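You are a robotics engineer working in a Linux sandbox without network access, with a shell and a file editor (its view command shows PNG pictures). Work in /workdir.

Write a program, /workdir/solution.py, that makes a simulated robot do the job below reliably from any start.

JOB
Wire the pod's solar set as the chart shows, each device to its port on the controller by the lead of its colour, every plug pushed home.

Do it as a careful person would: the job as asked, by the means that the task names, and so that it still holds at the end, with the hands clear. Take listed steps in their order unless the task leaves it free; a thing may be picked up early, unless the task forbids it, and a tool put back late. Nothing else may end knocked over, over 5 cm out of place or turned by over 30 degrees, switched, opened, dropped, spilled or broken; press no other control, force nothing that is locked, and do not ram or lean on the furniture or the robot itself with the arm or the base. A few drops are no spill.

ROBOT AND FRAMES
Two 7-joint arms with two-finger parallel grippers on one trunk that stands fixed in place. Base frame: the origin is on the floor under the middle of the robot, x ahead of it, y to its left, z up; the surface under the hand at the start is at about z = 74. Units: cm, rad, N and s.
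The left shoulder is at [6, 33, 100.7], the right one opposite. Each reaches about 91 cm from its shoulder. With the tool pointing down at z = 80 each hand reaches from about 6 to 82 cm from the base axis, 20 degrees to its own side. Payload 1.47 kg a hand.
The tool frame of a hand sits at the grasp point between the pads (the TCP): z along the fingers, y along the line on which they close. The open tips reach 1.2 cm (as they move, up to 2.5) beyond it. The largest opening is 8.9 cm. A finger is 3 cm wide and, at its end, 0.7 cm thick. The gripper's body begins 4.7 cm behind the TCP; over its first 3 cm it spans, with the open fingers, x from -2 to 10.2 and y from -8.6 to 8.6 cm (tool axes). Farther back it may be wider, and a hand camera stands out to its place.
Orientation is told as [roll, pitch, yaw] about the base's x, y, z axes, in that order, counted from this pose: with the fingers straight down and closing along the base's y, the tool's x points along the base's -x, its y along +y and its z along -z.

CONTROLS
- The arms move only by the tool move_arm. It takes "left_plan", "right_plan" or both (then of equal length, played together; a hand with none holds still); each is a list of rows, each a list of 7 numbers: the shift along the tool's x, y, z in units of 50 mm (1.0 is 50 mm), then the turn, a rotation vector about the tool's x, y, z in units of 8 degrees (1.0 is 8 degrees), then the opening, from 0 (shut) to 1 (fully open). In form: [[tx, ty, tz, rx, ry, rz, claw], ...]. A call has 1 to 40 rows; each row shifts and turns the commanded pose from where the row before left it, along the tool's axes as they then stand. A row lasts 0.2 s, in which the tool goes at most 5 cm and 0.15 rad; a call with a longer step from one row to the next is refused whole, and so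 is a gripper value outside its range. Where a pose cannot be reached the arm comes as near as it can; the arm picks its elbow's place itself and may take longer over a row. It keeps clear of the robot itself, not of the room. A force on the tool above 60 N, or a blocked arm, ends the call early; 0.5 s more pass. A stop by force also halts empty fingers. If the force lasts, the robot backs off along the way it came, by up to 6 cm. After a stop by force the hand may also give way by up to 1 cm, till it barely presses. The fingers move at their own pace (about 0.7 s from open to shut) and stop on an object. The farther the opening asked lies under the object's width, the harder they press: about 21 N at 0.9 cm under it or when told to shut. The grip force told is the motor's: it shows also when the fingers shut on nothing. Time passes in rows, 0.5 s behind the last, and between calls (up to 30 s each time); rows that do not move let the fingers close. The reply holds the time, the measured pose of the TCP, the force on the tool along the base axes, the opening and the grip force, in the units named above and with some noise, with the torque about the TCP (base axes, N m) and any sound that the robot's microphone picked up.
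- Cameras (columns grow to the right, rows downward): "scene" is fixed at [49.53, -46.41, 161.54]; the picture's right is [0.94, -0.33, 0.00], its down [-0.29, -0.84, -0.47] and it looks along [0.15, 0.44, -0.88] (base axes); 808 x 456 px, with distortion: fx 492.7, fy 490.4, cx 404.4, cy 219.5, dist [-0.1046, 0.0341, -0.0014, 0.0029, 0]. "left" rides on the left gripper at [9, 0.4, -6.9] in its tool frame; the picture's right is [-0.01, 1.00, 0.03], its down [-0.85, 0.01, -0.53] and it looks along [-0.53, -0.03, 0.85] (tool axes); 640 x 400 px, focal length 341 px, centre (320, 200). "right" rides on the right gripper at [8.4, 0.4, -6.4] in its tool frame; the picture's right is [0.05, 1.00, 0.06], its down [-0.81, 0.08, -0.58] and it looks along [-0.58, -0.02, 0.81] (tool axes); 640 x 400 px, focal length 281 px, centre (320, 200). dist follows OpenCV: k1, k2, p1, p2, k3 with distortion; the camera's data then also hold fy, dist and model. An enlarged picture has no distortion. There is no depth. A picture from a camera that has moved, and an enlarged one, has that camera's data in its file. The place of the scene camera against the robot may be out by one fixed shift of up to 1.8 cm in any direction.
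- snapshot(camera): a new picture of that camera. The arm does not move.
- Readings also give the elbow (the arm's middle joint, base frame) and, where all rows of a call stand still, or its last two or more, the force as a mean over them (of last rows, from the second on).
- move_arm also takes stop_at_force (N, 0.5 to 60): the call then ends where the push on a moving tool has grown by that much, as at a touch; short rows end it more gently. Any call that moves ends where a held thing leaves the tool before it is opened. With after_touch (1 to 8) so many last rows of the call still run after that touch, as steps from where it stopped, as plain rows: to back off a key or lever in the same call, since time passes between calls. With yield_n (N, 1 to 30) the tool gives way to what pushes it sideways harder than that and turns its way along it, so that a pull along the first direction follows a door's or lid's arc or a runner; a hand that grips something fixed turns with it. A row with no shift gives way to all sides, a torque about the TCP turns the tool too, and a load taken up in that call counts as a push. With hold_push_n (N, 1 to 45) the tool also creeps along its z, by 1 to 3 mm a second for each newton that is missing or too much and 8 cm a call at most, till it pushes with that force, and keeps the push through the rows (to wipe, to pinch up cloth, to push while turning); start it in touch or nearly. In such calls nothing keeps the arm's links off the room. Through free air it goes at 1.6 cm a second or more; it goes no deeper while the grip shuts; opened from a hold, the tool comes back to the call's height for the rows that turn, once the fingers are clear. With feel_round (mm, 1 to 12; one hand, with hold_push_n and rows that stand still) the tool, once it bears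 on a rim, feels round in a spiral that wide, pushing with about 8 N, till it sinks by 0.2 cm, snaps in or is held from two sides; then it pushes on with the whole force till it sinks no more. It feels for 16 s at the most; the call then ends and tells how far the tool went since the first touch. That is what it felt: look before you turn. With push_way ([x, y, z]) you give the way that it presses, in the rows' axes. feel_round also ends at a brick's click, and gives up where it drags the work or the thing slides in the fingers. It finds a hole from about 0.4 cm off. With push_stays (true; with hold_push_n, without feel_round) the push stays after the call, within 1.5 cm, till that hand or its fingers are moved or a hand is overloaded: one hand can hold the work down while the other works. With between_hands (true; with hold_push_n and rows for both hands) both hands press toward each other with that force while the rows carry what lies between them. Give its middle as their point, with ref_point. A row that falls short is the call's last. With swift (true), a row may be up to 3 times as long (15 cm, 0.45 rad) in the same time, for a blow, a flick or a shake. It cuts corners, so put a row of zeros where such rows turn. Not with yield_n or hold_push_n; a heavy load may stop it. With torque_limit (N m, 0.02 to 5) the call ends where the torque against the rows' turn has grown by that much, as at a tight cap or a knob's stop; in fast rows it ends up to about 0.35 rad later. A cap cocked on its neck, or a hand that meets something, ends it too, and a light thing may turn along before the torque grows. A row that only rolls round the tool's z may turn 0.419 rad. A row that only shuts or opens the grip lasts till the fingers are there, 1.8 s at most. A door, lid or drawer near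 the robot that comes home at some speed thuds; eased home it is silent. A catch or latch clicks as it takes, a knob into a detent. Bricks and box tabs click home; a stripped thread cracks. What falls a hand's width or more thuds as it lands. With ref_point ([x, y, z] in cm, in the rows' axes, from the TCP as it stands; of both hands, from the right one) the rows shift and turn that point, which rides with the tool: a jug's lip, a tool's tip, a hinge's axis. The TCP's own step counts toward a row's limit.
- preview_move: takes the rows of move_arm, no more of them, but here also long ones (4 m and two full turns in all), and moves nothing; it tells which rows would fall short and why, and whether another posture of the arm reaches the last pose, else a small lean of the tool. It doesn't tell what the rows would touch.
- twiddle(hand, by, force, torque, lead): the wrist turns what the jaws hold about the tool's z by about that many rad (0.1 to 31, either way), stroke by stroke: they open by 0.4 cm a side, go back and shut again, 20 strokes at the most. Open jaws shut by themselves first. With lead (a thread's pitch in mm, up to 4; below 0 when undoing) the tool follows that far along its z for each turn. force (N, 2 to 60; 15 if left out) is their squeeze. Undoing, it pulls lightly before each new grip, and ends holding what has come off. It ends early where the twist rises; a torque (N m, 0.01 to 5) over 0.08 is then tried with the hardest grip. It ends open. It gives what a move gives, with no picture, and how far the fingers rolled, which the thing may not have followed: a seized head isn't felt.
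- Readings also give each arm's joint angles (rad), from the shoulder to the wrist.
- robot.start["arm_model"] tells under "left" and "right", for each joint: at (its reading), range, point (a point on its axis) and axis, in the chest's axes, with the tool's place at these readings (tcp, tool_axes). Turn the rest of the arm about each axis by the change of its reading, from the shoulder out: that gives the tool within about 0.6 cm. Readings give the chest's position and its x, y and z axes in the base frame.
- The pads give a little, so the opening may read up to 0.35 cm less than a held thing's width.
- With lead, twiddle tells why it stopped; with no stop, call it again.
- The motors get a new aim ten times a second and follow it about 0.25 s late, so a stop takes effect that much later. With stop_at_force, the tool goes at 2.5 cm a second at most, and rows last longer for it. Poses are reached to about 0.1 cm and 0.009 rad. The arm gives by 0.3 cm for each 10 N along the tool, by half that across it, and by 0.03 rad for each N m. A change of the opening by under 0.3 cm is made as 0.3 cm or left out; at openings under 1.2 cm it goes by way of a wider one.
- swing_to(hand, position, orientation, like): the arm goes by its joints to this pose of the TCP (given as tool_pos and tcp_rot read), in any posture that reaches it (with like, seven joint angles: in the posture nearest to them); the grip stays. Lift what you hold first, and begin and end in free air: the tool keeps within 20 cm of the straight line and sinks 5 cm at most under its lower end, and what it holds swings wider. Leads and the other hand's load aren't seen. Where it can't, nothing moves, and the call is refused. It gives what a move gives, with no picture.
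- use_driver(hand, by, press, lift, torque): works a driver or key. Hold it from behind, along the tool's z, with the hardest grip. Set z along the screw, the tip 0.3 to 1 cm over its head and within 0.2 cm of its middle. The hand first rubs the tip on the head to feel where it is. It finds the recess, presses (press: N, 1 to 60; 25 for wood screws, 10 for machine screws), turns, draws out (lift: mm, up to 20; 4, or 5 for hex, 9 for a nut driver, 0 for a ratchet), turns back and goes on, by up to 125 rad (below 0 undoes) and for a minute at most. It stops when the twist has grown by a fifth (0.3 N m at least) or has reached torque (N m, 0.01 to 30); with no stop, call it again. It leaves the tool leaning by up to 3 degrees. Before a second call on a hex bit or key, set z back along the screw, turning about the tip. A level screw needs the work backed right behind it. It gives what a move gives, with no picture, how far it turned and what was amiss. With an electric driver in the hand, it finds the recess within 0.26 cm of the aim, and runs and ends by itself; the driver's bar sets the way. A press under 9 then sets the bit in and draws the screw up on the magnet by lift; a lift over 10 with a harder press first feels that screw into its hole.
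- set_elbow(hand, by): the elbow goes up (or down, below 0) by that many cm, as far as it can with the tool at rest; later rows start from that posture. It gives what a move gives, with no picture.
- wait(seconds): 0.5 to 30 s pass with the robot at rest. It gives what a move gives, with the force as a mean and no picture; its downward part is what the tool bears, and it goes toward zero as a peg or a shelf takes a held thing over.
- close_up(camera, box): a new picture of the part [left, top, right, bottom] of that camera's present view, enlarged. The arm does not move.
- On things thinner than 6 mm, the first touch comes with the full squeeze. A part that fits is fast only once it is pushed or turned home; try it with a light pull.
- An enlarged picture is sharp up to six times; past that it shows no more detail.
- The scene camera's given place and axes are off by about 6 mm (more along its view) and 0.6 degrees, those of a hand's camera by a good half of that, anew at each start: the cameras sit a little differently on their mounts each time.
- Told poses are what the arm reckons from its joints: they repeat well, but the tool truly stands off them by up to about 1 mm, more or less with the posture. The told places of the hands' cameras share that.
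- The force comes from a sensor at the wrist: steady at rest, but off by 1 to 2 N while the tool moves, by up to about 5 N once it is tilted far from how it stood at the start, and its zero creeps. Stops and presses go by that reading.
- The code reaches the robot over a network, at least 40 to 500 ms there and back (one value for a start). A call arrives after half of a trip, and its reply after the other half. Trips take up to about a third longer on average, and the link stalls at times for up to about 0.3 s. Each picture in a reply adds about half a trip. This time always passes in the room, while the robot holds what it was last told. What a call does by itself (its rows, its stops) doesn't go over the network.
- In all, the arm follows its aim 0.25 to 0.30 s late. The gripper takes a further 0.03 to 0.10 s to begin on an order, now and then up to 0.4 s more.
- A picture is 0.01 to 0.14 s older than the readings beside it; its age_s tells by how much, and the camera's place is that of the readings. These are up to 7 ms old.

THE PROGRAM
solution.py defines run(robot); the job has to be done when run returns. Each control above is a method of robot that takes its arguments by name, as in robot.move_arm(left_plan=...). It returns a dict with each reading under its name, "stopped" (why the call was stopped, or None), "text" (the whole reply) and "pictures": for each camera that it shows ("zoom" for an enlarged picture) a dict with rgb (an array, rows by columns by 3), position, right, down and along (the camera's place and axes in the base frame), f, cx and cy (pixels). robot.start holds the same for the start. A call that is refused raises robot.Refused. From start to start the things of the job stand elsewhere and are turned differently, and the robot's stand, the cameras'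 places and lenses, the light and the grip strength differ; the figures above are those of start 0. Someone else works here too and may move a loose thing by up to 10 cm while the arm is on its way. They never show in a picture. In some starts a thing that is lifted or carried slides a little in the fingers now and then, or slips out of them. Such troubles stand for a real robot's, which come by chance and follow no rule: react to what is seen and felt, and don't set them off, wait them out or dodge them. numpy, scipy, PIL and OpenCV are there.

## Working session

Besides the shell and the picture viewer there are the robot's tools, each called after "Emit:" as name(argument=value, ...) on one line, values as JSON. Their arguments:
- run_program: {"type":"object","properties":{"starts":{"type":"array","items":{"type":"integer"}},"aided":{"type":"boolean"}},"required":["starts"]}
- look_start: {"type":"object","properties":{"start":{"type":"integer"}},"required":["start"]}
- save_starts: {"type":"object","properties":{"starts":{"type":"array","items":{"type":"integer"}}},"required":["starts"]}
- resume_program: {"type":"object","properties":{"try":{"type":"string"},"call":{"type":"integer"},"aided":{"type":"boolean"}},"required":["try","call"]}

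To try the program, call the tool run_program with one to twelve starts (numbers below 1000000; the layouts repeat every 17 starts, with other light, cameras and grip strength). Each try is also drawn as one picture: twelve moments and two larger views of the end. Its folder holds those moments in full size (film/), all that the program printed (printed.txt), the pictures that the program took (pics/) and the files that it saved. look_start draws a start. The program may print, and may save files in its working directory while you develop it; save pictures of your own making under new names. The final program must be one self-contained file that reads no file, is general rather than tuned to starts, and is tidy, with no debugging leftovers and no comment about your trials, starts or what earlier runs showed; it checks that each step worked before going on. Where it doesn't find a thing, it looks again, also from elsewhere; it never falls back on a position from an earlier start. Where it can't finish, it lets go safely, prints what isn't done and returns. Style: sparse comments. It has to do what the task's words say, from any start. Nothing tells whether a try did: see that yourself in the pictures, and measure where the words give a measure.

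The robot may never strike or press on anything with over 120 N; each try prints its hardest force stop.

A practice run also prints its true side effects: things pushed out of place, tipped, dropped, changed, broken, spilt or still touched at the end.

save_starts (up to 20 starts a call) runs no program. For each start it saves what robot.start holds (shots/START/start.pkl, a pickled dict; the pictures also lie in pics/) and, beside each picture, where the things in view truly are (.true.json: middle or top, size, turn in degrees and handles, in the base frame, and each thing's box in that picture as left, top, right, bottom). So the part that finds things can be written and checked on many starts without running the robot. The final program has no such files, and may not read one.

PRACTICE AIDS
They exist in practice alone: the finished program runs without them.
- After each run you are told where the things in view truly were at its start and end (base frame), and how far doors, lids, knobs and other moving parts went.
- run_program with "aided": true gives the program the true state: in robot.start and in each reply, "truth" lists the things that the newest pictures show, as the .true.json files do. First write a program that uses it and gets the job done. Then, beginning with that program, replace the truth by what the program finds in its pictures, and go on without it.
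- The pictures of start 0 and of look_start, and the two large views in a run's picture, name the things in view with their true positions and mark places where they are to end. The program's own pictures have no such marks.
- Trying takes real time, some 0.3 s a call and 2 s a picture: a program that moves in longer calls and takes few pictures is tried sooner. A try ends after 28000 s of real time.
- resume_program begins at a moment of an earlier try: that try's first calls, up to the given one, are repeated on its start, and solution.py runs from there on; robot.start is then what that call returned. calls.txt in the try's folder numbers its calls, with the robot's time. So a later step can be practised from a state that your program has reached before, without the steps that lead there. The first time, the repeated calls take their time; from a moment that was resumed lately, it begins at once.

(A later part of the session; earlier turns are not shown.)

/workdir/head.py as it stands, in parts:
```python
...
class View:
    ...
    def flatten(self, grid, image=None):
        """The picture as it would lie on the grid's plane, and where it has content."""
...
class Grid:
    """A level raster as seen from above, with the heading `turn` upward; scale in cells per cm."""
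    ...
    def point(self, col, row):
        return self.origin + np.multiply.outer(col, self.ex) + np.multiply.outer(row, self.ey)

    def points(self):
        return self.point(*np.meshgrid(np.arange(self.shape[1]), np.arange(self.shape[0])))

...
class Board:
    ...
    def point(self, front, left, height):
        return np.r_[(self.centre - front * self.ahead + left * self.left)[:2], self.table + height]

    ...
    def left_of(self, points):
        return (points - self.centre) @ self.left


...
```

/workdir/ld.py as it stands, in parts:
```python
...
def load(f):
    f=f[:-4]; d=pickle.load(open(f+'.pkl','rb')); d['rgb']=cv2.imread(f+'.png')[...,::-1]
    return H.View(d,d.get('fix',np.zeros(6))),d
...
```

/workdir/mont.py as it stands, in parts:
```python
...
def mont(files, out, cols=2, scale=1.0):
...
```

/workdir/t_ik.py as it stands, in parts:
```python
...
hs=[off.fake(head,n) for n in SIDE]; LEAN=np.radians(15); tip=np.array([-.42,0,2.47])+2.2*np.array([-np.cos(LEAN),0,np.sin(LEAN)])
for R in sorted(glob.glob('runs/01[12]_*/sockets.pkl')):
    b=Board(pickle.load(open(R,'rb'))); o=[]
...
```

```bash
cd /workdir; grep -E "HINT|CLOSE|PLAN|TUG|PINCH|TOUCH|HELD|CONTACT|STAND|DONE|SETBACK" runs/014_start34/log.txt | cut -c1-170
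```

```text
[40] HINT purple [ 48.39 -21.38  74.72] 0.81 0.95
[41] HINT purple [54.73 25.35 74.72] 0.78 1.00
[43] CLOSE purple [ 48.5  -21.44  74.68] [ 0.13 -0.99  0.01] 0.90 front 18.6
[43] PLAN right 7 chosen True crowded True outlying False failures 0
[43] TUG [0.   0.   2.34] 1.9001963631928547 [ 2.24 -1.36  0.03]
[45] PINCH 0.013070887784195406 [-0.  0. -0.]
[56] CLOSE purple [ 50.88 -22.88  74.64] [ 0.14 -0.99  0.  ] 0.94 front 16.1
[56] PLAN right 7 chosen True crowded False outlying False failures 0
[59] TOUCH 0.048664787459287595
[66] HELD 0.76 [-0.44 -0.    2.52] [-0.05 -0.02 -0.04] [-0.   -0.03 -0.01] hole [-0.06 -0.05  0.  ]
[69]    CONTACT [ 0.06  0.08 -0.25] [1.1 2.  1.9]
[79] STAND 1.00 gap -0.09 [-0.02  0.   -1.  ]
[79] DONE purple 7 True
[86] HINT purple [52.93 20.33 74.72] 0.76 1.00
[89] CLOSE purple [52.76 20.5  74.71] [-0.34  0.94  0.  ] 0.99 front 17.5
[89] PLAN left 4 chosen True crowded False outlying False failures 0
[92] TOUCH 0.028664787459291574
[99] HELD 0.91 [-0.36  0.    2.44] [-0.01  0.05 -0.  ] [0.01 0.01 0.03] hole [-0.05  0.05  0.  ]
[102]    CONTACT [ 0.03 -0.01 -0.29] [ 0.6 -0.5  1.7]
[113] STAND 1.00 gap -0.11 [ 0.03 -0.02 -1.  ]
[113] DONE purple 4 True
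[120] HINT red [64.29 -8.27 74.72] 0.49 0.50
[121] HINT red [64.42 -8.   74.72] 0.47 0.64
[122] HINT red [66.99 38.04 74.72] 0.38 0.98
[123] HINT red [64.61 -2.67 74.72] 0.35 0.45
[124] HINT red [64.28  2.02 74.72] 0.30 0.36
[125] HINT red [64.8  -2.44 74.72] 0.30 0.48
[128] HINT red [64.37 -7.93 74.72] 0.55 0.76
[132] CLOSE red [66.76 37.72 74.72] [0.37 0.93 0.05] 0.98 front 4.9
[132] PLAN left 6 chosen True crowded True outlying True failures 0
[132] TUG [-0.    0.    2.31] 1.9001963631928547 [-10.01  -5.07   0.  ]
[134] PINCH 0.10389551399586594 [-0.93  0.07 -0.  ]
[147] SETBACK the plug isn't where it was
[153] HINT red [64.41 -8.03 74.72] 0.54 0.62
[154] HINT red [56.11 35.51 74.72] 0.53 0.99
[155] HINT red [64.29 -7.76 74.72] 0.48 0.51
[156] HINT red [54.96 32.48 74.72] 0.39 0.37
[157] HINT red [64.5  -2.67 74.72] 0.36 0.41
[158] HINT red [64.82 -4.09 74.72] 0.34 0.35
[161] HINT red [64.43 -7.92 74.72] 0.64 0.76
[165] CLOSE red [64.33 -7.99 74.81] [-0.09 -1.    0.01] 0.79 front 3.8
[165] PLAN right 0 chosen True crowded True outlying False failures 1
[165] TUG [0.   0.09 2.23] 1.9001963631928547 [-11.  -10.5  -0.1]
[168] PINCH 0.540702923611363 [-1.94  0.15 -0.  ]
[182] CLOSE red [ 53.35 -18.77  74.66] [-0.47 -0.88 -0.1 ] 0.99 front 14.0
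[182] PLAN right 0 chosen True crowded False outlying False failures 1
[185] TOUCH 0.028664787459291574
[191] HELD 0.81 [-0.39 -0.    2.51] [-0.11 -0.02 -0.12] [0.03 0.   0.08] hole [-0.07 -0.02  0.  ]
[194]    CONTACT [ 0.05  0.05 -0.28] [1.8 0.  0.7]
[208] STAND 1.00 gap 0.31 [ 0.04 -0.02 -1.  ]
[220] STAND 1.00 gap -0.09 [ 0.01 -0.03 -1.  ]
[220] DONE red 0 False
[227] HINT red [58.45 24.35 74.72] 0.61 0.99
[230] CLOSE red [58.4  24.58 74.73] [0.   1.   0.03] 0.93 front 12.2
[230] PLAN left 6 chosen True crowded True outlying False failures 0
[230] TUG [0.   0.   2.29] 1.9001963631928547 [-1.35  2.28 -0.02]
[232] PINCH -0.076929112215808 [-0.  0. -0.]
[242] CLOSE red [56.88 26.27 74.64] [-0.2   0.98  0.04] 1.00 front 13.9
[242] PLAN left 6 chosen True crowded False outlying False failures 0
[245] TOUCH 0.048664787459287595
[252] HELD 0.84 [-0.42 -0.    2.53] [-0.01  0.04 -0.01] [-0.    0.02 -0.02] hole [-0.04  0.    0.  ]
[255]    CONTACT [ 0.01 -0.05 -0.24] [ 1.1 -2.   2.2]
[264] STAND 0.98 gap -0.11 [-0. -0. -1.]
[264] DONE red 6 True
[271] HINT blue [ 52.97 -32.83  74.72] 0.80 1.00
[272] HINT blue [65.93 12.15 74.72] 0.51 0.82
[275] CLOSE blue [ 52.98 -33.06  74.67] [-0.17 -0.98  0.03] 0.98 front 13.2
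[275] PLAN right 8 chosen True crowded False outlying True failures 0
[275] TUG [0.   0.   2.36] 1.9001963631928547 [3.75 3.28 0.05]
[277] PINCH 0.013070887784195406 [-0.  0. -0.]
[287] CLOSE blue [ 56.64 -29.86  74.63] [-0.08 -1.    0.02] 0.96 front 9.8
[287] PLAN right 8 chosen True crowded False outlying False failures 0
[290] TOUCH 0.03866478745929669
[297] HELD 0.86 [-0.39 -0.    2.55] [-0.08 -0.01 -0.08] [-0.   -0.01 -0.01] hole None
[300]    CONTACT [ 0.03  0.02 -0.28] [-1.4  0.1  2.7]
[310] STAND 1.00 gap -0.15 [-0.01 -0.   -1.  ]
[310] DONE blue 8 True
[317] HINT blue [66.06 14.62 74.72] 0.52 0.83
[320] CLOSE blue [65.93 14.48 74.75] [-0.01  1.    0.04] 0.88 front 4.0
[320] PLAN left 2 chosen True crowded True outlying False failures 0
[320] TUG [-0.   -0.01  2.27] 1.9001963631928547 [ -4.98 -11.98  -0.04]
[322] PINCH 0.11071003829346182 [-1.88  0.14 -0.  ]
[327] SETBACK the fingers closed on nothing
[335] HINT blue [65.2  14.21 74.72] 0.47 0.94
[338] CLOSE blue [65.08 14.51 74.75] [-0.07  1.    0.05] 0.97 front 4.8
[338] PLAN left 2 chosen True crowded True outlying False failures 1
[338] TUG [-0.   -0.01  2.28] 1.9001963631928547 [ -4.12 -12.01  -0.03]
[340] PINCH -0.0792899617065359 [-1.03  0.08 -0.  ]
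[345] SETBACK the fingers closed on nothing
[353] HINT blue [65.1  14.36 74.72] 0.71 0.96
[356] CLOSE blue [65.01 14.59 74.74] [-0.03  1.    0.03] 0.97 front 4.9
[356] PLAN left 2 chosen True crowded True outlying False failures 2
[356] TUG [-1.   -0.01  2.29] 1.9001963631928547 [ -4.06 -12.1   -0.02]
[358] PINCH 0.049766596207632574 [-1.07  0.08 -0.  ]
[364] SETBACK the left hand didn't get there: stopped in row 2 (left hand): the held thing left the tool; the commanded pose is now the measured one
[372] HINT blue [64.36 14.39 74.72] 0.69 0.94
[375] CLOSE blue [64.33 14.56 74.68] [-0.12  0.99  0.04] 0.98 front 5.6
[375] PLAN left 2 chosen True crowded False outlying False failures 3
[375] TUG [-0.    0.01  2.34] 1.9001963631928547 [ -3.38 -12.07   0.04]
[377] PINCH -0.02225775946172348 [-0.28  0.02 -0.  ]
[389] SETBACK the plug isn't where it was
[395] HINT blue [60.97  6.91 74.72] 0.67 0.93
[398] CLOSE blue [61.07  7.06 74.77] [0.15 0.99 0.04] 0.96 front 8.2
[398] PLAN left 2 chosen True crowded False outlying False failures 4
[398] TUG [-1.    0.    2.26] 1.9001963631928547 [-0.39 -4.8  -0.05]
[400] PINCH 0.0930708877841937 [-0.  0. -0.]
[410] SETBACK the plug isn't where it was
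[416] HINT blue [60.57  5.29 74.72] 0.70 0.92
[419] CLOSE blue [60.59  5.42 74.74] [0.16 0.99 0.04] 0.97 front 8.6
[419] PLAN left 2 chosen True crowded False outlying False failures 5
[419] TUG [ 1.   -0.    2.29] 1.9001963631928547 [-0.19 -3.64 -0.02]
[421] PINCH 0.02307088778418631 [-0.  0. -0.]
[431] SETBACK the plug isn't where it was
[437] HINT blue [60.12  4.01 74.72] 0.67 0.96
[440] CLOSE blue [60.14  4.26 74.72] [-0.1   0.99  0.04] 0.96 front 8.9
[440] PLAN left 2 chosen True crowded False outlying False failures 6
[440] TUG [0.   0.   2.31] 1.9001963631928547 [ 0.5  -2.49  0.  ]
[442] PINCH -0.01692911221580573 [-0.  0. -0.]
[452] CLOSE blue [59.81  3.59 74.71] [-0.24  0.97  0.04] 0.96 front 9.2
[452] PLAN left 2 chosen True crowded False outlying False failures 6
[455] TOUCH 0.008664787459295553
[462] HELD 0.91 [-0.44  0.    2.4 ] [-0.    0.05  0.  ] [-0.    0.01 -0.02] hole None
[465]    CONTACT [ 0.06 -0.08 -0.22] [-1.5  0.8  3.6]
[477] STAND 0.96 gap 0.31 [-0.06  0.   -1.  ]
[489] STAND 0.85 gap 0.09 [-0.01 -0.02 -1.  ]
[489] DONE blue 2 False
[496] HINT yellow [ 53.11 -25.29  74.72] 0.84 0.97
[497] HINT yellow [57.85 13.17 74.72] 0.79 0.87
[500] CLOSE yellow [57.42 13.58 74.79] [-0.77  0.6  -0.22] 0.85 front 12.4
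[500] PLAN left 5 chosen True crowded True outlying False failures 0
[500] TUG [0.   0.   2.24] 1.9001963631928547 [-1.74  1.86 -0.07]
[502] PINCH 0.04307088778418233 [-0.  0. -0.]
[512] CLOSE yellow [56.34 14.86 74.81] [-0.72  0.68 -0.15] 0.94 front 13.5
[512] PLAN left 5 chosen True crowded True outlying False failures 0
[512] TUG [0.   0.   2.22] 1.9001963631928547 [-3.69  3.56 -0.09]
[514] PINCH 0.03307088778419143 [-0.  0. -0.]
[524] CLOSE yellow [53.94 16.75 74.84] [-0.78  0.63 -0.04] 1.00 front 16.1
[524] PLAN left 5 chosen True crowded False outlying False failures 0
[527] TOUCH 0.018664787459286458
[534] HELD 0.74 [-0.47  0.    2.34] [0.2  0.04 0.22] [0.18 0.02 0.36] hole None
[543] SETBACK the plug sits badly in the fingers
[549] HINT yellow [53.55 16.51 74.72] 0.79 0.96
[550] HINT yellow [63.31 -5.13 74.72] 0.68 0.71
[553] CLOSE yellow [53.47 16.5  74.76] [-0.86 -0.5   0.04] 0.97 front 16.5
[553] PLAN left 5 chosen True crowded False outlying False failures 1
[556] TOUCH 0.028664787459291574
[564] HELD 0.90 [-0.46 -0.    2.41] [0.02 0.03 0.03] [-0.    0.01 -0.01] hole [-0.01 -0.01  0.  ]
[567]    CONTACT [ 0.02 -0.05 -0.25] [ 1.  -0.3  2.7]
[577] STAND 1.00 gap -0.10 [-0.02 -0.   -1.  ]
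[577] DONE yellow 5 True
[584] HINT yellow [63.94 -4.68 74.72] 0.67 0.66
[585] HINT yellow [63.55 -5.91 74.72] 0.62 0.70
[588] CLOSE yellow [63.22 -5.49 74.75] [-0.27 -0.96 -0.06] 0.69 front 5.1
[588] PLAN right 1 chosen False crowded True outlying False failures 0
[588] TUG [0.   0.01 2.28] 1.9001963631928547 [-1.66 15.96 -0.03]
[591] PINCH -0.03220213035325514 [-0.71  0.05 -0.  ]
[606] SETBACK the plug isn't where it was
[612] HINT yellow [61.47  3.52 74.72] 0.72 0.94
[615] CLOSE yellow [61.45  3.7  74.86] [ 0.06 -1.   -0.07] 0.95 front 7.6
[615] PLAN left 1 chosen True crowded False outlying False failures 1
[618] TOUCH 0.03866478745929669
[626] HELD 0.91 [-0.48  0.    2.31] [0.06 0.03 0.07] [-0.    0.02 -0.02] hole [-0.04  0.04  0.  ]
[629]    CONTACT [ 0.03 -0.05 -0.19] [-1.8  0.4  4. ]
[642] STAND 1.00 gap 0.06 [ 0.03 -0.02 -1.  ]
[642] DONE yellow 1 False
[649] HINT green [ 55.72 -11.51  74.72] 0.79 0.92
[650] HINT green [61.59 35.73 74.72] 0.70 0.98
[653] CLOSE green [ 55.63 -11.63  74.71] [-0.11 -0.99  0.01] 0.95 front 12.2
[653] PLAN right 9 chosen True crowded False outlying False failures 0
[656] TOUCH 0.03866478745929669
[663] HELD 0.91 [-0.42  0.    2.48] [-0.03  0.04 -0.04] [-0.    0.04 -0.01] hole None
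[666]    CONTACT [-0.04 -0.03 -0.25] [-0.6 -0.2  2.8]
[676] STAND 0.98 gap -0.10 [-0.01 -0.01 -1.  ]
[676] DONE green 9 True
[683] HINT green [60.95  3.6  74.72] 0.63 0.96
[686] CLOSE green [60.89  3.75 74.71] [-0.16  0.99  0.04] 0.97 front 8.2
[686] PLAN right 3 chosen True crowded False outlying False failures 0
[689] TOUCH 0.03866478745929669
[697] HELD 0.89 [-0.41  0.    2.47] [-0.02 -0.01 -0.02] [-0.01 -0.02 -0.03] hole None
[700]    CONTACT [ 0.    0.01 -0.23] [-0.8 -0.4  2.1]
[711] STAND 1.00 gap -0.08 [-0.02 -0.   -1.  ]
[711] DONE green 3 True
```

View /workdir/runs/014_start34/film.png

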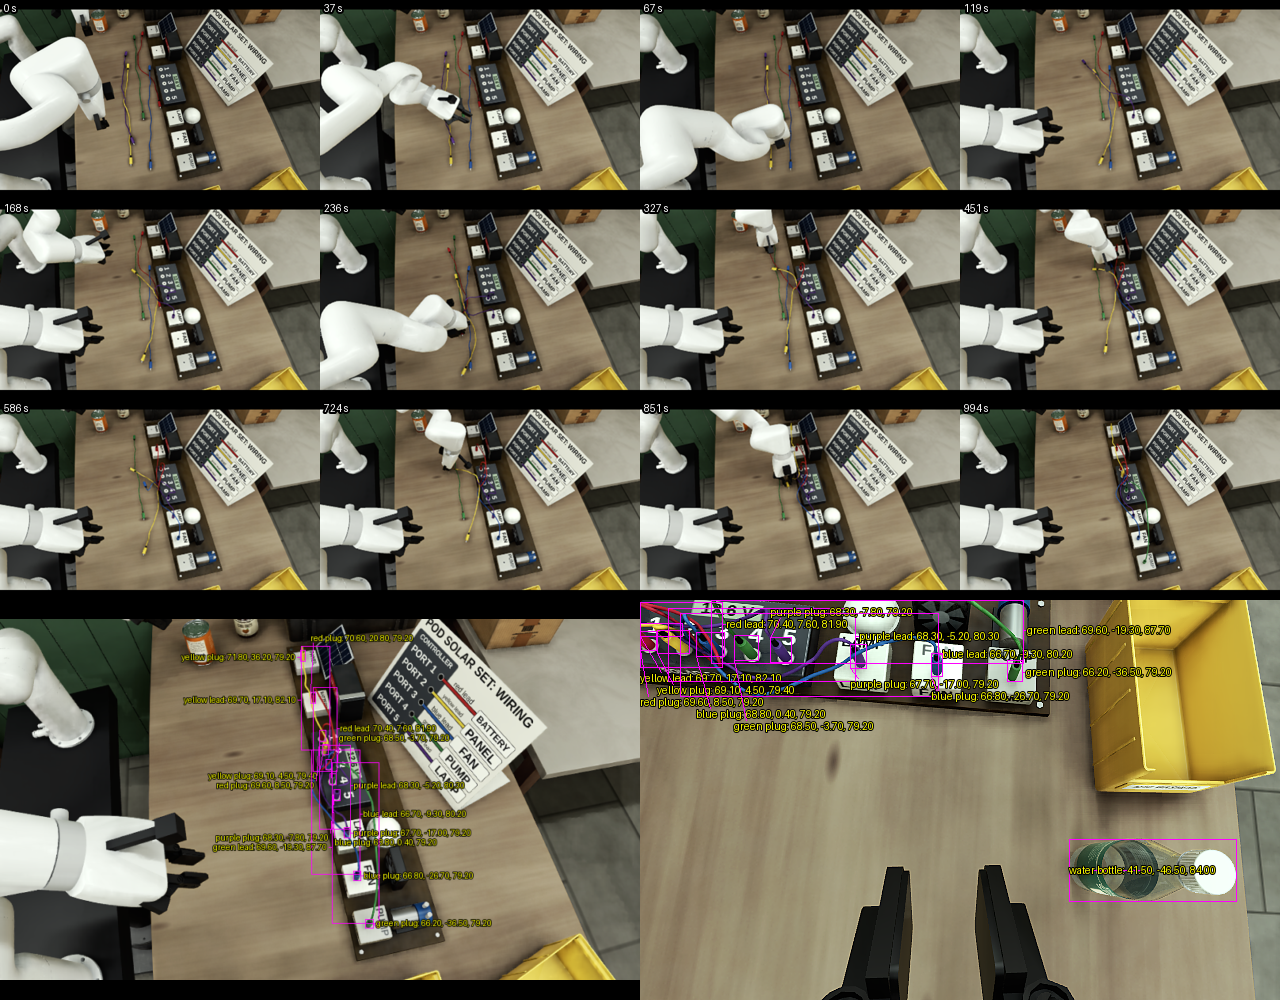

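```bash
cd /workdir && cat > seg <<'E'
#!/bin/bash
# seg RUN from to
awk -v a=$2 -v b=$3 '{n=substr($1,2)+0; if(n>=a && n<=b) print}' runs/$1/log.txt | sed 's/ t [0-9.]* q.*//' | cut -c1-200
E
chmod +x seg; ./seg 014_start34 626 642; ./seg 014_start34 462 489 | grep -E "PRESS|TRUE|>|STAND|CONT|EAS"
```

```text
[626] HELD 0.91 [-0.48  0.    2.31] [0.06 0.03 0.07] [-0.    0.02 -0.02] hole [-0.04  0.04  0.  ]
[626]    TRUE [69.2, 4.5, 82.0] tilt 1 [79.8, 84.3] in tool [-0.47 -0.02  2.53]
[628]  L [66.9   4.73 81.5 ] [-4.6 75.1] F [-0.4  0.5  0.2] w 1.29 22.9
[628]    TRUE [69.2, 4.5, 80.5] tilt 1 [78.2, 82.7] in tool [-0.37  0.05  2.49]
[629]  L [66.98  4.68 80.88] [-4.5 75.4] F [-2.2  0.9  4.2] w 1.29 22.9
[629]    TRUE [69.3, 4.5, 79.8] tilt 2 [77.6, 82.1] in tool [-0.46 -0.    2.52]
[629]    CONTACT [ 0.03 -0.05 -0.19] [-1.8  0.4  4. ]
[630]  L [66.97  4.69 80.84] [-4.5 75.6] F [-1.3  0.7  5.6] w 1.29 23.0
[630]    TRUE [69.3, 4.5, 79.8] tilt 2 [77.6, 82.0] in tool [-0.42  0.    2.52]
[630]    EASED [ 0.02 -0.04 -0.23] [-0.9  0.2  5.4]
[631]  L [67.01  4.66 80.74] [-4.4 75.2] F [-0.6  0.3  7.2] w 1.29 23.0
[631]    TRUE [69.3, 4.5, 79.7] tilt 2 [77.5, 81.9] in tool [-0.42 -0.02  2.48]
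[631]    PRESS [ 0.04 -0.03 -0.1 ] [-0.2 -0.2  7. ]
[632]  L [66.97  4.68 80.66] [-4.3 75.5] F [ 1.   0.1 10.3] w 1.29 22.8
[632]    TRUE [69.2, 4.5, 79.6] tilt 2 [77.4, 81.8] in tool [-0.47  0.01  2.43]
[632]    PRESS [ 0.   -0.01 -0.18] [ 1.4 -0.4 10.1]
[633]  L [66.9   4.64 80.57] [-4.2 75.2] F [ 0.1  0.  13.4] w 1.29 23.4
[633]    TRUE [69.2, 4.5, 79.5] tilt 1 [77.3, 81.8] in tool [-0.45 -0.03  2.5 ]
[633]    PRESS [-0.07 -0.05 -0.27] [ 0.5 -0.5 13.2]
[634]  L [66.89  4.65 80.51] [-4.5 75.2] F [-1.2  0.3 16.2] w 1.29 23.0
[634]    TRUE [69.2, 4.5, 79.5] tilt 1 [77.3, 81.7] in tool [-0.39 -0.04  2.5 ]
[634]    PRESS [-0.08 -0.04 -0.33] [-0.8 -0.2 16. ]
[635]  L [66.86  4.67 80.3 ] [-4.6 75.4] F [-2.9  1.1 19.2] w 1.29 22.6
[635]    TRUE [69.1, 4.5, 79.4] tilt 2 [77.2, 81.7] in tool [-0.3  -0.01  2.4 ]
[635]    PRESS [-0.11 -0.02 -0.54] [-2.5  0.6 19. ]
[636]  L [66.81  4.65 80.05] [-4.4 75.2] F [-2.8  0.3 19.7] w 1.29 22.3
[636]    TRUE [69.1, 4.5, 79.4] tilt 4 [77.2, 81.6] in tool [-0.04 -0.02  2.38]
[636]    PRESS [-0.16 -0.04 -0.79] [-2.4 -0.2 19.5]
[637]  L [66.84  4.65 79.94] [-4.4 74.7] F [-5.3  1.4 23.4] w 1.29 22.8
[637]    TRUE [69.1, 4.5, 79.4] tilt 3 [77.1, 81.6] in tool [ 0.08 -0.02  2.33]
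[637]    PRESS [-0.13 -0.04 -0.9 ] [-4.9  0.9 23.2]
[638]  L [66.82  4.65 79.92] [-4.4 75.2] F [-8.1  1.6 27.7] w 1.29 23.2
[638]    TRUE [69.1, 4.5, 79.4] tilt 4 [77.1, 81.6] in tool [ 0.08 -0.03  2.34]
[638]    PRESS [-0.15 -0.04 -0.92] [-7.7  1.1 27.5]
[639]  L [66.81  4.65 79.92] [-4.4 75.4] F [ 2.1 -0.9 -0.1] w 1.29 22.9
[639]    TRUE [69.0, 4.5, 79.4] tilt 4 [77.1, 81.6] in tool [ 0.05 -0.02  2.26]
[640]  L [66.72  4.69 79.9 ] [-4.5 75.4] F [-0.1  0.1  0.7] w 2.29 0.2
[641]  L [61.04  5.13 81.85] [-4.4 74.9] F [-0.2  0.1  0. ] w 2.29 0.0
[642] STAND 1.00 gap 0.06 [ 0.03 -0.02 -1.  ]
[642]    TRUE [69.1, 4.5, 79.4] tilt 4 [77.1, 81.6] in tool [-0.26  0.01  8.44]
[642] DONE yellow 1 False
[462]    TRUE [68.9, 0.4, 82.2] tilt 1 [79.9, 84.4] in tool [-0.33  0.    2.49]
[464]    TRUE [68.9, 0.5, 80.6] tilt 1 [78.3, 82.8] in tool [-0.32 -0.02  2.42]
[465]    TRUE [69.0, 0.4, 79.9] tilt 2 [77.7, 82.2] in tool [-0.38 -0.03  2.46]
[465]    CONTACT [ 0.06 -0.08 -0.22] [-1.5  0.8  3.6]
[466]    TRUE [68.9, 0.4, 79.9] tilt 2 [77.7, 82.2] in tool [-0.4  -0.02  2.37]
[466]    EASED [ 0.05 -0.07 -0.23] [-0.2 -0.5  3.7]
[467]    TRUE [69.0, 0.4, 79.8] tilt 2 [77.6, 82.1] in tool [-0.36 -0.    2.46]
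[467]    PRESS [ 0.01  0.02 -0.1 ] [-0.4  0.5  7. ]
[468]    TRUE [68.9, 0.4, 79.8] tilt 2 [77.5, 82.0] in tool [-0.35  0.01  2.37]
[468]    PRESS [-0.01  0.03 -0.15] [-0.4  0.9 10.3]
[469]    TRUE [69.0, 0.4, 79.7] tilt 2 [77.5, 82.0] in tool [-0.36 -0.02  2.48]
[469]    PRESS [-0.01  0.   -0.2 ] [-0.5  1.8 13.2]
[470]    TRUE [69.0, 0.4, 79.7] tilt 3 [77.4, 81.9] in tool [-0.31 -0.    2.46]
[470]    PRESS [ 0.    0.02 -0.24] [-0.6  2.4 16.7]
[471]    TRUE [69.0, 0.4, 79.6] tilt 2 [77.4, 81.9] in tool [-0.37 -0.05  2.47]
[471]    PRESS [ 0.   -0.03 -0.3 ] [-1.3  3.6 20.5]
[472]    TRUE [69.0, 0.4, 79.6] tilt 2 [77.4, 81.8] in tool [-0.35 -0.02  2.46]
[472]    PRESS [ 0.    0.01 -0.33] [ 0.3  2.5 23.3]
[473]    TRUE [69.0, 0.4, 79.6] tilt 2 [77.3, 81.8] in tool [-0.33 -0.06  2.44]
[473]    PRESS [ 0.01 -0.04 -0.35] [ 0.   3.6 26.6]
[474]    TRUE [69.0, 0.4, 79.6] tilt 3 [77.3, 81.8] in tool [-0.34 -0.05  2.43]
[477] STAND 0.96 gap 0.31 [-0.06  0.   -1.  ]
[477]    TRUE [68.9, 0.4, 79.6] tilt 1 [77.4, 81.8] in tool [-0.21 -0.05  8.39]
[481]    PRESS [-0.03 -0.01  0.  ] [1.6 0.4 2.8]
[482]    PRESS [-0.01 -0.05  0.  ] [1.3 0.5 7.1]
[483]    PRESS [-0.04 -0.05 -0.02] [ 1.3 -0.4 10. ]
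[484]      > heard: snap
[484]    PRESS [-0.05 -0.03 -0.35] [ 1.3  0.4 10.2]
[485]    PRESS [-0.1   0.04 -0.44] [ 1.1  0.7 13.2]
[489] STAND 0.85 gap 0.09 [-0.01 -0.02 -1.  ]
[489]    TRUE [68.9, 0.4, 79.2] tilt 2 [76.9, 81.4] in tool [-0.67 -0.12  8.51]
```

```bash
cd /workdir && grep -E "CLOSE|PLAN|TUG|PINCH|HELD|CONTACT|STAND|DONE|SETBACK" runs/014_start36/log.txt | cut -c1-150 | sed 's/1\.9[0-9]*//; s/chosen True//; s/outlying False//'
```

```text
[43] CLOSE purple [ 42.3  -26.18  74.89] [-0.12 -0.99 -0.06] 0.91 front 2
[43] PLAN right 7  crowded True  failures 0
[43] TUG [0.   0.   2.23]  [-1.36 -2.18 -0.07]
[45] PINCH -0.018818281470714737 [-0.  0. -0.]
[56] CLOSE purple [ 40.97 -28.33  74.88] [-0.11 -0.99 -0.05] 0.93 front 23.0
[56] PLAN right 7  crowded False  failures 0
[66] HELD 0.88 [-0.41 -0.    2.45] [-0.02  0.02 -0.02] [-0.    0.01 -0.01] hole None
[69]    CONTACT [ 0.01 -0.02 -0.28] [-0.1 -0.9  2.8]
[78] STAND 1.00 gap -0.07 [-0.05 -0.   -1.  ]
[78] DONE purple 7 True
[88] CLOSE purple [46.15 15.2  74.91] [-0.28  0.96  0.09] 0.92 front 22.4
[88] PLAN left 4  crowded True  failures 0
[88] TUG [   -0.    2.21] 1.9213168443396917 [  0.49 -13.23  -0.1 ]
[90] PINCH -0.028818281470705642 [-0.  0. -0.]
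[103] SETBACK the plug isn't where it was
[112] CLOSE purple [44.73  2.49 74.82] [-0.75  0.66  0.04] 0.96 front 22.5
[112] PLAN right 4  crowded False  failures 1
[123] HELD 0.87 [-0.43 -0.    2.44] [-0.05  0.06 -0.05] [-0.01  0.01 -0.03] hole None
[126]    CONTACT [-0.03 -0.05 -0.3 ] [-0.2  0.1  2.3]
[135] STAND 1.00 gap -0.14 [-0.02  0.   -1.  ]
[135] DONE purple 4 True
[146] CLOSE red [ 59.58 -12.84  74.87] [-0.14 -0.99  0.02] 0.86 front 6.1
[146] PLAN right 0  crowded True  failures 0
[146] TUG [1.   0.02 2.25]  [ -3.77 -12.8   -0.06]
[149] PINCH 0.36882086903855793 [-0.  0. -0.]
[152] SETBACK the fingers closed on nothing
[164] CLOSE red [ 59.89 -12.87  74.81] [-0.1  -0.99  0.03] 0.85 front 5.8
[164] PLAN right 0  crowded True  failures 1
[164] TUG [  0.   2.31] 1.9213168443396917 [ -4.33 -12.75   0.  ]
[167] PINCH 0.28882064820366793 [-0.07  0.01 -0.  ]
[173] SETBACK the fingers closed on nothing
[185] CLOSE red [ 60.09 -12.9   74.83] [-0.05 -1.    0.03] 0.83 front 5.6
[185] PLAN right 0  crowded True  failures 2
[185] TUG [  0.01 2.29] 1.9213168443396917 [ -4.34 -13.24  -0.02]
[188] PINCH 0.30882086903855566 [-0.27  0.03 -0.  ]
[194] SETBACK the right hand didn't get there: stopped in row 4 (right hand): the held thing left the tool; the commanded pose is now the measured one
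[207] CLOSE red [ 60.2  -13.01  74.81] [-0.   -1.   -0.04] 0.81 front 5.4
[207] PLAN right 0  crowded True  failures 3
[207] TUG [0.   0.   2.31]  [ -4.2  -13.16   0.01]
[210] PINCH 0.3488208690385619 [-0.39  0.04 -0.  ]
[216] SETBACK the fingers closed on nothing
[228] CLOSE red [ 60.24 -12.93  74.8 ] [ 0.   -1.    0.02] 0.82 front 5.4
[228] PLAN right 0  crowded True  failures 4
[228] TUG [   -0.    2.32] 1.9213168443396917 [ -4.51 -13.46   0.02]
[231] PINCH 0.32795985116072757 [-0.62  0.06 -0.  ]
[237] SETBACK the fingers closed on nothing
[249] CLOSE red [ 60.11 -12.93  74.81] [-0.01 -1.    0.03] 0.82 front 5.5
[249] PLAN right 0  crowded True  failures 5
[249] TUG [  0.   2.31] 1.9213168443396917 [ -4.18 -13.98   0.01]
[252] PINCH 0.2788208690385545 [-0.29  0.03 -0.  ]
[258] SETBACK the fingers closed on nothing
[270] CLOSE red [ 60.26 -12.93  74.81] [-0.01 -1.    0.03] 0.85 front 5.4
[270] PLAN right 0  crowded True  failures 6
[270] TUG [ 0.   -0.    2.31]  [ -4.32 -13.74   0.01]
[273] PINCH 0.36818765439925016 [-0.44  0.05 -0.  ]
[279] SETBACK the fingers closed on nothing
[291] CLOSE red [ 60.17 -12.91  74.84] [-0.02 -1.    0.03] 0.85 front 5.5
[291] PLAN right 0  crowded True  failures 7
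[291] TUG [0.   0.01 2.28]  [ -4.23 -13.76  -0.03]
[294] PINCH 0.298201916326434 [-0.35  0.04 -0.  ]
[307] CLOSE red [ 56.04 -26.84  74.75] [-0.02 -1.    0.03] 0.96 front 8.1
[307] PLAN right 0  crowded False  failures 7
[316] HELD 0.89 [-0.37 -0.    2.56] [-0.06  0.05 -0.05] [-0.02  0.02 -0.07] hole [-0.08  0.01  0.  ]
[319]    CONTACT [ 0.07 -0.08 -0.33] [-2.1 -2.1  1.5]
[329] STAND 1.00 gap -0.03 [-0.06 -0.02 -1.  ]
[329] DONE red 0 True
[340] CLOSE blue [ 54.56 -34.66  74.79] [ 0.36 -0.93  0.02] 0.94 front 8.8
[340] PLAN right 8  crowded False  failures 0
[349] HELD 0.87 [-0.44 -0.    2.55] [0.03 0.02 0.03] [-0.01  0.01 -0.03] hole None
[352]    CONTACT [ 0.01 -0.03 -0.34] [-0.5  0.1  2.2]
[361] STAND 0.98 gap -0.08 [-0.06  0.02 -1.  ]
[361] DONE blue 8 True
[371] CLOSE blue [54.6   8.13 74.85] [-0.14  0.99  0.02] 0.99 front 13.2
[371] PLAN left 2  crowded False  failures 0
[381] HELD 0.79 [-0.35 -0.    2.43] [-0.03  0.2  -0.05] [-0.01  0.02 -0.02] hole None
[384]    CONTACT [-0.04 -0.12 -0.24] [-0.4 -0.1  2.3]
[394] STAND 1.00 gap 0.02 [-0.03 -0.01 -1.  ]
[394] DONE blue 2 True
[405] CLOSE yellow [ 56.43 -14.53  74.93] [-0.61 -0.79 -0.08] 0.93 front 9.0
[405] PLAN left 5  crowded True  failures 0
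[405] TUG [0.   0.   2.19]  [-1.9  -1.68 -0.12]
[407] PINCH -0.028818281470705642 [-0.  0. -0.]
[417] CLOSE yellow [ 55.01 -15.84  74.86] [-0.65 -0.76  0.03] 0.76 front 10.3
[417] PLAN left 5  crowded True  failures 0
[417] TUG [0.   0.   2.26]  [-4.1  -3.76 -0.05]
[419] PINCH -0.028818281470705642 [-0.  0. -0.]
[432] CLOSE yellow [ 51.55 -18.62  74.92] [-0.72 -0.69  0.03] 0.93 front 13.5
[432] PLAN right 5 chosen False crowded False  failures 0
[432] TUG [0.  0.  2.2]  [-2.84 16.34 -0.11]
[434] PINCH 0.0111817185292864 [-0.  0. -0.]
[447] SETBACK the plug isn't where it was
[457] CLOSE yellow [49.97 -7.06 74.88] [-0.78 -0.62  0.03] 0.95 front 16.2
[457] PLAN left 5  crowded False  failures 1
[468] HELD 0.85 [-0.46  0.    2.46] [0.27 0.17 0.29] [0.22 0.02 0.4 ] hole None
[479] SETBACK the plug sits badly in the fingers
[489] CLOSE yellow [49.59 -6.05 74.88] [-0.92  0.4   0.03] 0.97 front 16.7
[489] PLAN left 5  crowded False  failures 2
[489] TUG [ 1.   -0.    2.24]  [-2.47  0.67 -0.06]
[491] PINCH 0.0011817185292954946 [-0.  0. -0.]
[501] CLOSE yellow [47.   -5.48 74.88] [-0.91  0.4   0.04] 0.98 front 19.4
[501] PLAN left 5  crowded False  failures 2
[511] HELD 0.80 [-0.41  0.    2.41] [0.   0.16 0.  ] [-0.   -0.01 -0.01] hole None
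[514]    CONTACT [ 0.02 -0.06 -0.27] [-0.2  0.3  2.7]
[523] STAND 1.00 gap -0.16 [-0.03 -0.   -1.  ]
[523] DONE yellow 5 True
[533] CLOSE yellow [58.9  -8.9  75.01] [-0.7  -0.71 -0.04] 0.92 front 7.2
[533] PLAN right 1  crowded True  failures 0
[533] TUG [0.   0.   2.11]  [-4.94 15.87 -0.19]
[535] PINCH 0.041181718529287537 [-0.  0. -0.]
[548] SETBACK the plug isn't where it was
[557] CLOSE yellow [55.96  6.85 74.92] [-0.94 -0.31 -0.11] 0.60 front 11.7
[557] PLAN left 1  crowded False  failures 1
[568] HELD 0.59 [-0.43 -0.    2.38] [-0.02  0.13 -0.04] [ 0.18 -0.01  0.36] hole None
[578] SETBACK the plug sits badly in the fingers
[587] SETBACK the plug isn't where it was
[596] SETBACK the plug isn't where it was
[605] SETBACK the plug isn't where it was
[615] CLOSE green [ 58.91 -20.47  74.81] [-0.03 -1.   -0.01] 0.92 front 6.0
[615] PLAN right 9  crowded False  failures 0
[625] HELD 0.88 [-0.42 -0.    2.52] [-0.03  0.02 -0.04] [-0.    0.   -0.02] hole None
[628]    CONTACT [-0.    0.02 -0.3 ] [ 0.  -0.1  ]
[637] STAND 0.98 gap -0.14 [-0.03  0.01 -1.  ]
[637] DONE green 9 True
[647] CLOSE green [58.01 -0.17 74.79] [-0.15  0.99  0.03] 0.97 front 9.0
[647] PLAN right 3  crowded False  failures 0
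[658] HELD 0.83 [-0.38  0.    2.5 ] [-0.04  0.03 -0.05] [-0.01  0.02 -0.03] hole None
[661]    CONTACT [-0.05 -0.05 -0.31] [-1.6 -1.8  2.1]
[673] STAND 0.98 gap 0.21 [-0.02 -0.   -1.  ]
[673] DONE green 3 False
```

```bash
cd /workdir && cat mont.py crop.py; cd runs/014_start36; ls *scene_done*.png *scene_setback*.png *end*.png | tr '\n' ' '; cd ../..; D=runs/014_start36; python3 mont.py v/a.png 2 1 $D/p00{80,81}_scene_done.png $D/p013*_scene_done.png $D/p033*_scene_done.png $D/p039*_scene_done.png $D/p048*_scene_setback.png $D/p052*_scene_done.png 2>&1 | tail -1
```

```text
import sys
from PIL import Image, ImageDraw
def mont(files, out, cols=2, scale=1.0):
    ims=[Image.open(f).convert('RGB') for f in files]
    ims=[i.resize((int(i.width*scale),int(i.height*scale)),Image.LANCZOS) for i in ims]
    w=max(i.width for i in ims); h=max(i.height for i in ims)
    W=Image.new('RGB',(w*cols,h*((len(ims)+cols-1)//cols)))
    for k,i in enumerate(ims):
        ImageDraw.Draw(i).text((3,2),files[k].split('/')[-1][:-4],fill=(255,0,255))
        W.paste(i,(w*(k%cols),h*(k//cols)))
    W.save(out)
if __name__=='__main__':
    mont(sys.argv[4:],sys.argv[1],int(sys.argv[2]),float(sys.argv[3]))
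import sys
from PIL import Image, ImageDraw
out,cols,size=sys.argv[1],int(sys.argv[2]),int(sys.argv[3]); F=sys.argv[4:]
w=int(size*0.8)
W=Image.new('RGB',(w*cols,size*((len(F)+cols-1)//cols)))
for k,f in enumerate(F):
    i=Image.open(f).convert('RGB'); i=i.crop((i.width//2-160,0,i.width//2+160,i.height)).resize((w,size),Image.LANCZOS)
    ImageDraw.Draw(i).text((2,1),f.split('/')[-1][1:-4],fill=(255,0,255)); W.paste(i,(w*(k%cols),size*(k//cols)))
W.save(out)
p0079_scene_done.png p0104_scene_setback.png p0136_scene_done.png p0153_scene_setback.png p0174_scene_setback.png p0195_scene_setback.png p0217_scene_setback.png p0238_scene_setback.png p0259_scene_setback.png p0280_scene_setback.png p0330_scene_done.png p0362_scene_done.png p0395_scene_done.png p0448_scene_setback.png p0480_scene_setback.png p0524_scene_done.png p0549_scene_setback.png p0579_scene_setback.png p0588_scene_setback.png p0597_scene_setback.png p0606_scene_setback.png p0638_scene_done.png p0674_scene_done.png p0678_scene_end.png FileNotFoundError: [Errno 2] No such file or directory: 'runs/014_start36/p0080_scene_done.png'
```

```bash
cd /workdir && cat > pp <<'E'
#!/bin/bash
# pp RUN cols scale n1 n2 ... -> v/a.png
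D=runs/$1; C=$2; S=$3; shift 3; F=""
for n in "$@"; do F="$F $(ls $D/p$(printf %04d $n)_*.png)"; done
python3 mont.py v/a.png $C $S $F
E
chmod +x pp; ./pp 014_start36 2 1 79 136 330 395 480 524 579 678
```

```text
(no output)
```

View /workdir/v/a.png

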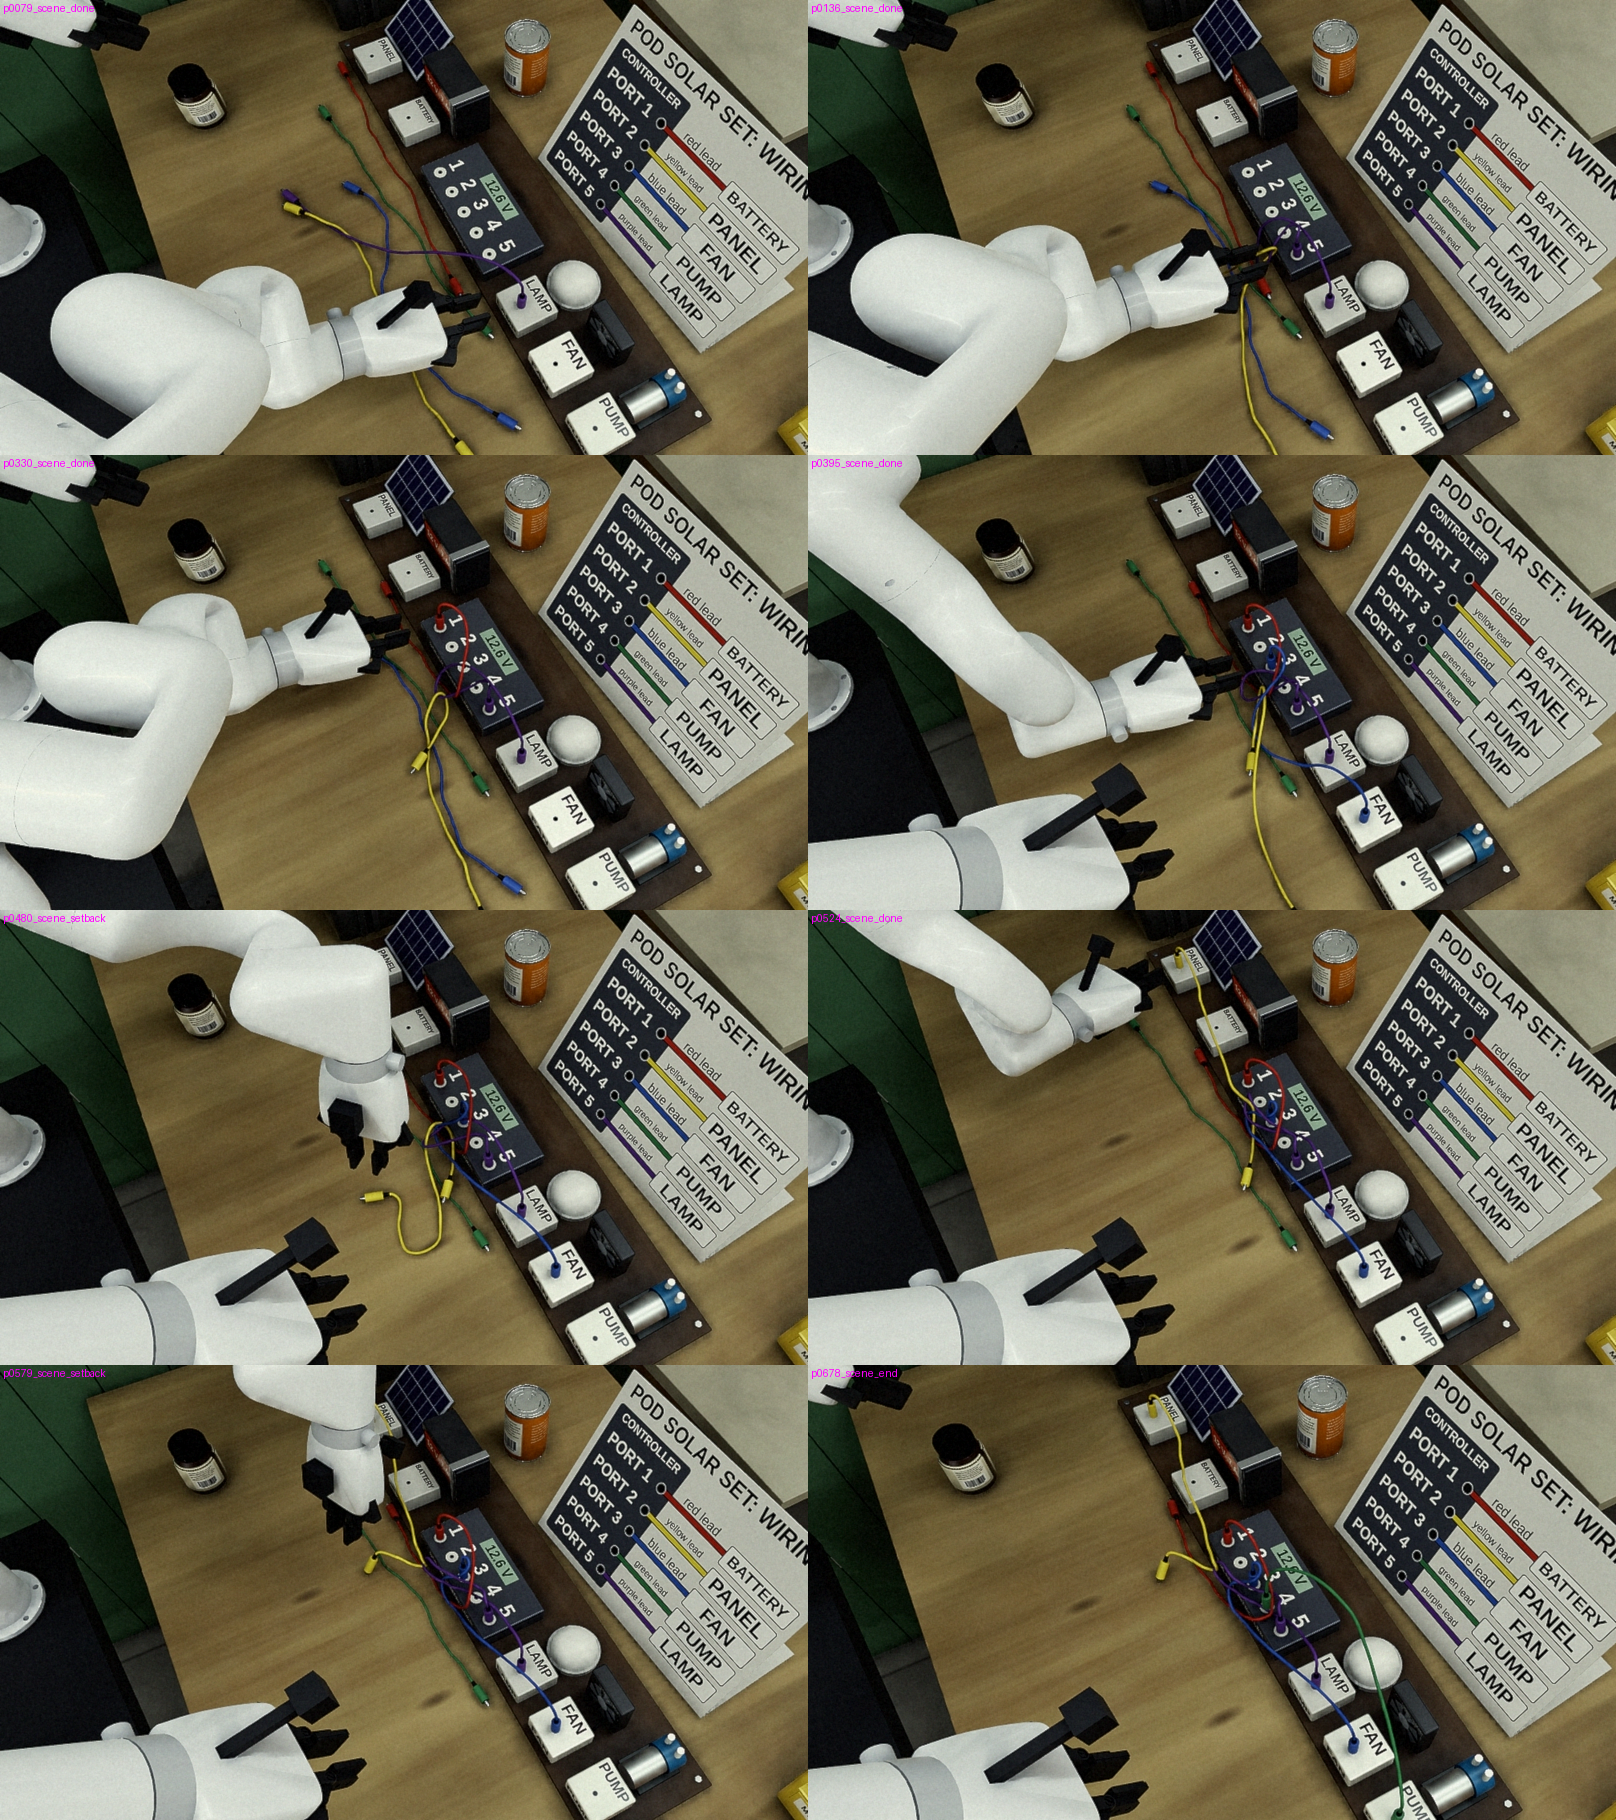

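```bash
cd /workdir && cat ld.py; ls runs/011_start35 | tr '\n' ' '; cat > t_lay.py <<'E'
from ld import *
import glob,sys
from head import *
ims=[]
for d in sorted(glob.glob('runs/01[12]_*')):
    fs=sorted(glob.glob(d+'/p*_park.pkl'))[:2]
    if len(fs)<2: continue
    b=Board(pickle.load(open(d+'/sockets.pkl','rb')))
    g=Grid(b.point(17,0,0.25),46,15,8.5,b.turn)
    L=[load(f)[0].flatten(g) for f in fs]
    left=(b.left_of(g.points())>0)
    im=np.where(((left&L[0][1])|~L[1][1])[...,None],L[0][0],L[1][0]).copy()
    cv2.putText(im,d[-2:],(2,14),0,0.5,(255,0,255))
    ims.append(im)
print(len(ims))
while len(ims)%2: ims.append(ims[0]*0)
cv2.imwrite('v/a.png',np.vstack([np.hstack(ims[i:i+2]) for i in range(0,len(ims),2)])[...,::-1])
E
python3 t_lay.py
```

```text
import pickle,cv2,numpy as np
import head as H
def load(f):
    f=f[:-4]; d=pickle.load(open(f+'.pkl','rb')); d['rgb']=cv2.imread(f+'.png')[...,::-1]
    return H.View(d,d.get('fix',np.zeros(6))),d
def draw(im,v,p,s=None,col=(0,255,255)):
    for u in H.outline(v,p.centre,p.way,0.0): cv2.circle(im,tuple(int(round(a*16)) for a in u),20,col,-1,cv2.LINE_AA,4)
def true_plugs(T):
    o=[]
    for t in T:
        if t['name'].endswith(' plug'):
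            col=t['name'].split()[0]; c=np.array(t['centre']); L=[t for t in T if t['name']==col+' lead']
            if not L: continue
            e=min(L[0]['corners'],key=lambda e:np.linalg.norm(e-c)); o.append(H.Plug(col,c,c-e))
    return o
def sheet(T,out,cols):
    T=T+[0*T[0]]*(-len(T)%cols)
    cv2.imwrite(out,np.vstack([np.hstack(T[i:i+cols]) for i in range(0,len(T),cols)])[...,::-1])
calls.txt film film.png log.txt p0004_left_board.pkl p0004_left_board.png p0006_left_board.pkl p0006_left_board.png p0008_left_board.pkl p0008_left_board.png p0010_left_board.pkl p0010_left_board.png p0012_left_board.pkl p0012_left_board.png p0014_left_board.pkl p0014_left_board.png p0016_left_board.pkl p0016_left_board.png p0019_right_board.pkl p0019_right_board.png p0021_right_board.pkl p0021_right_board.png p0023_right_board.pkl p0023_right_board.png p0025_right_board.pkl p0025_right_board.png p0027_right_board.pkl p0027_right_board.png p0029_right_board.pkl p0029_right_board.png p0031_right_board.pkl p0031_right_board.png p0033_left_park.pkl p0033_left_park.png p0034_left_zyellow.pkl p0034_left_zyellow.png p0035_left_zred.pkl p0035_left_zred.png p0036_left_zpurple.pkl p0036_left_zpurple.png p0037_left_zblue.pkl p0037_left_zblue.png p0038_left_zgreen.pkl p0038_left_zgreen.png p0039_right_park.pkl p0039_right_park.png p0040_right_zyellow.pkl p0040_right_zyellow.png p0041_right_zred.pkl p0041_right_zred.png p0042_right_zpurple.pkl p0042_right_zpurple.png p0043_right_zblue.pkl p0043_right_zblue.png p0044_right_zgreen.pkl p0044_right_zgreen.png p0046_left_chart.pkl p0046_left_chart.png p0047_left_chartz.pkl p0047_left_chartz.png p0050_right_chart.pkl p0050_right_chart.png p0051_right_chartz.pkl p0051_right_chartz.png pics printed.txt sockets.pkl solution.py 14
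```

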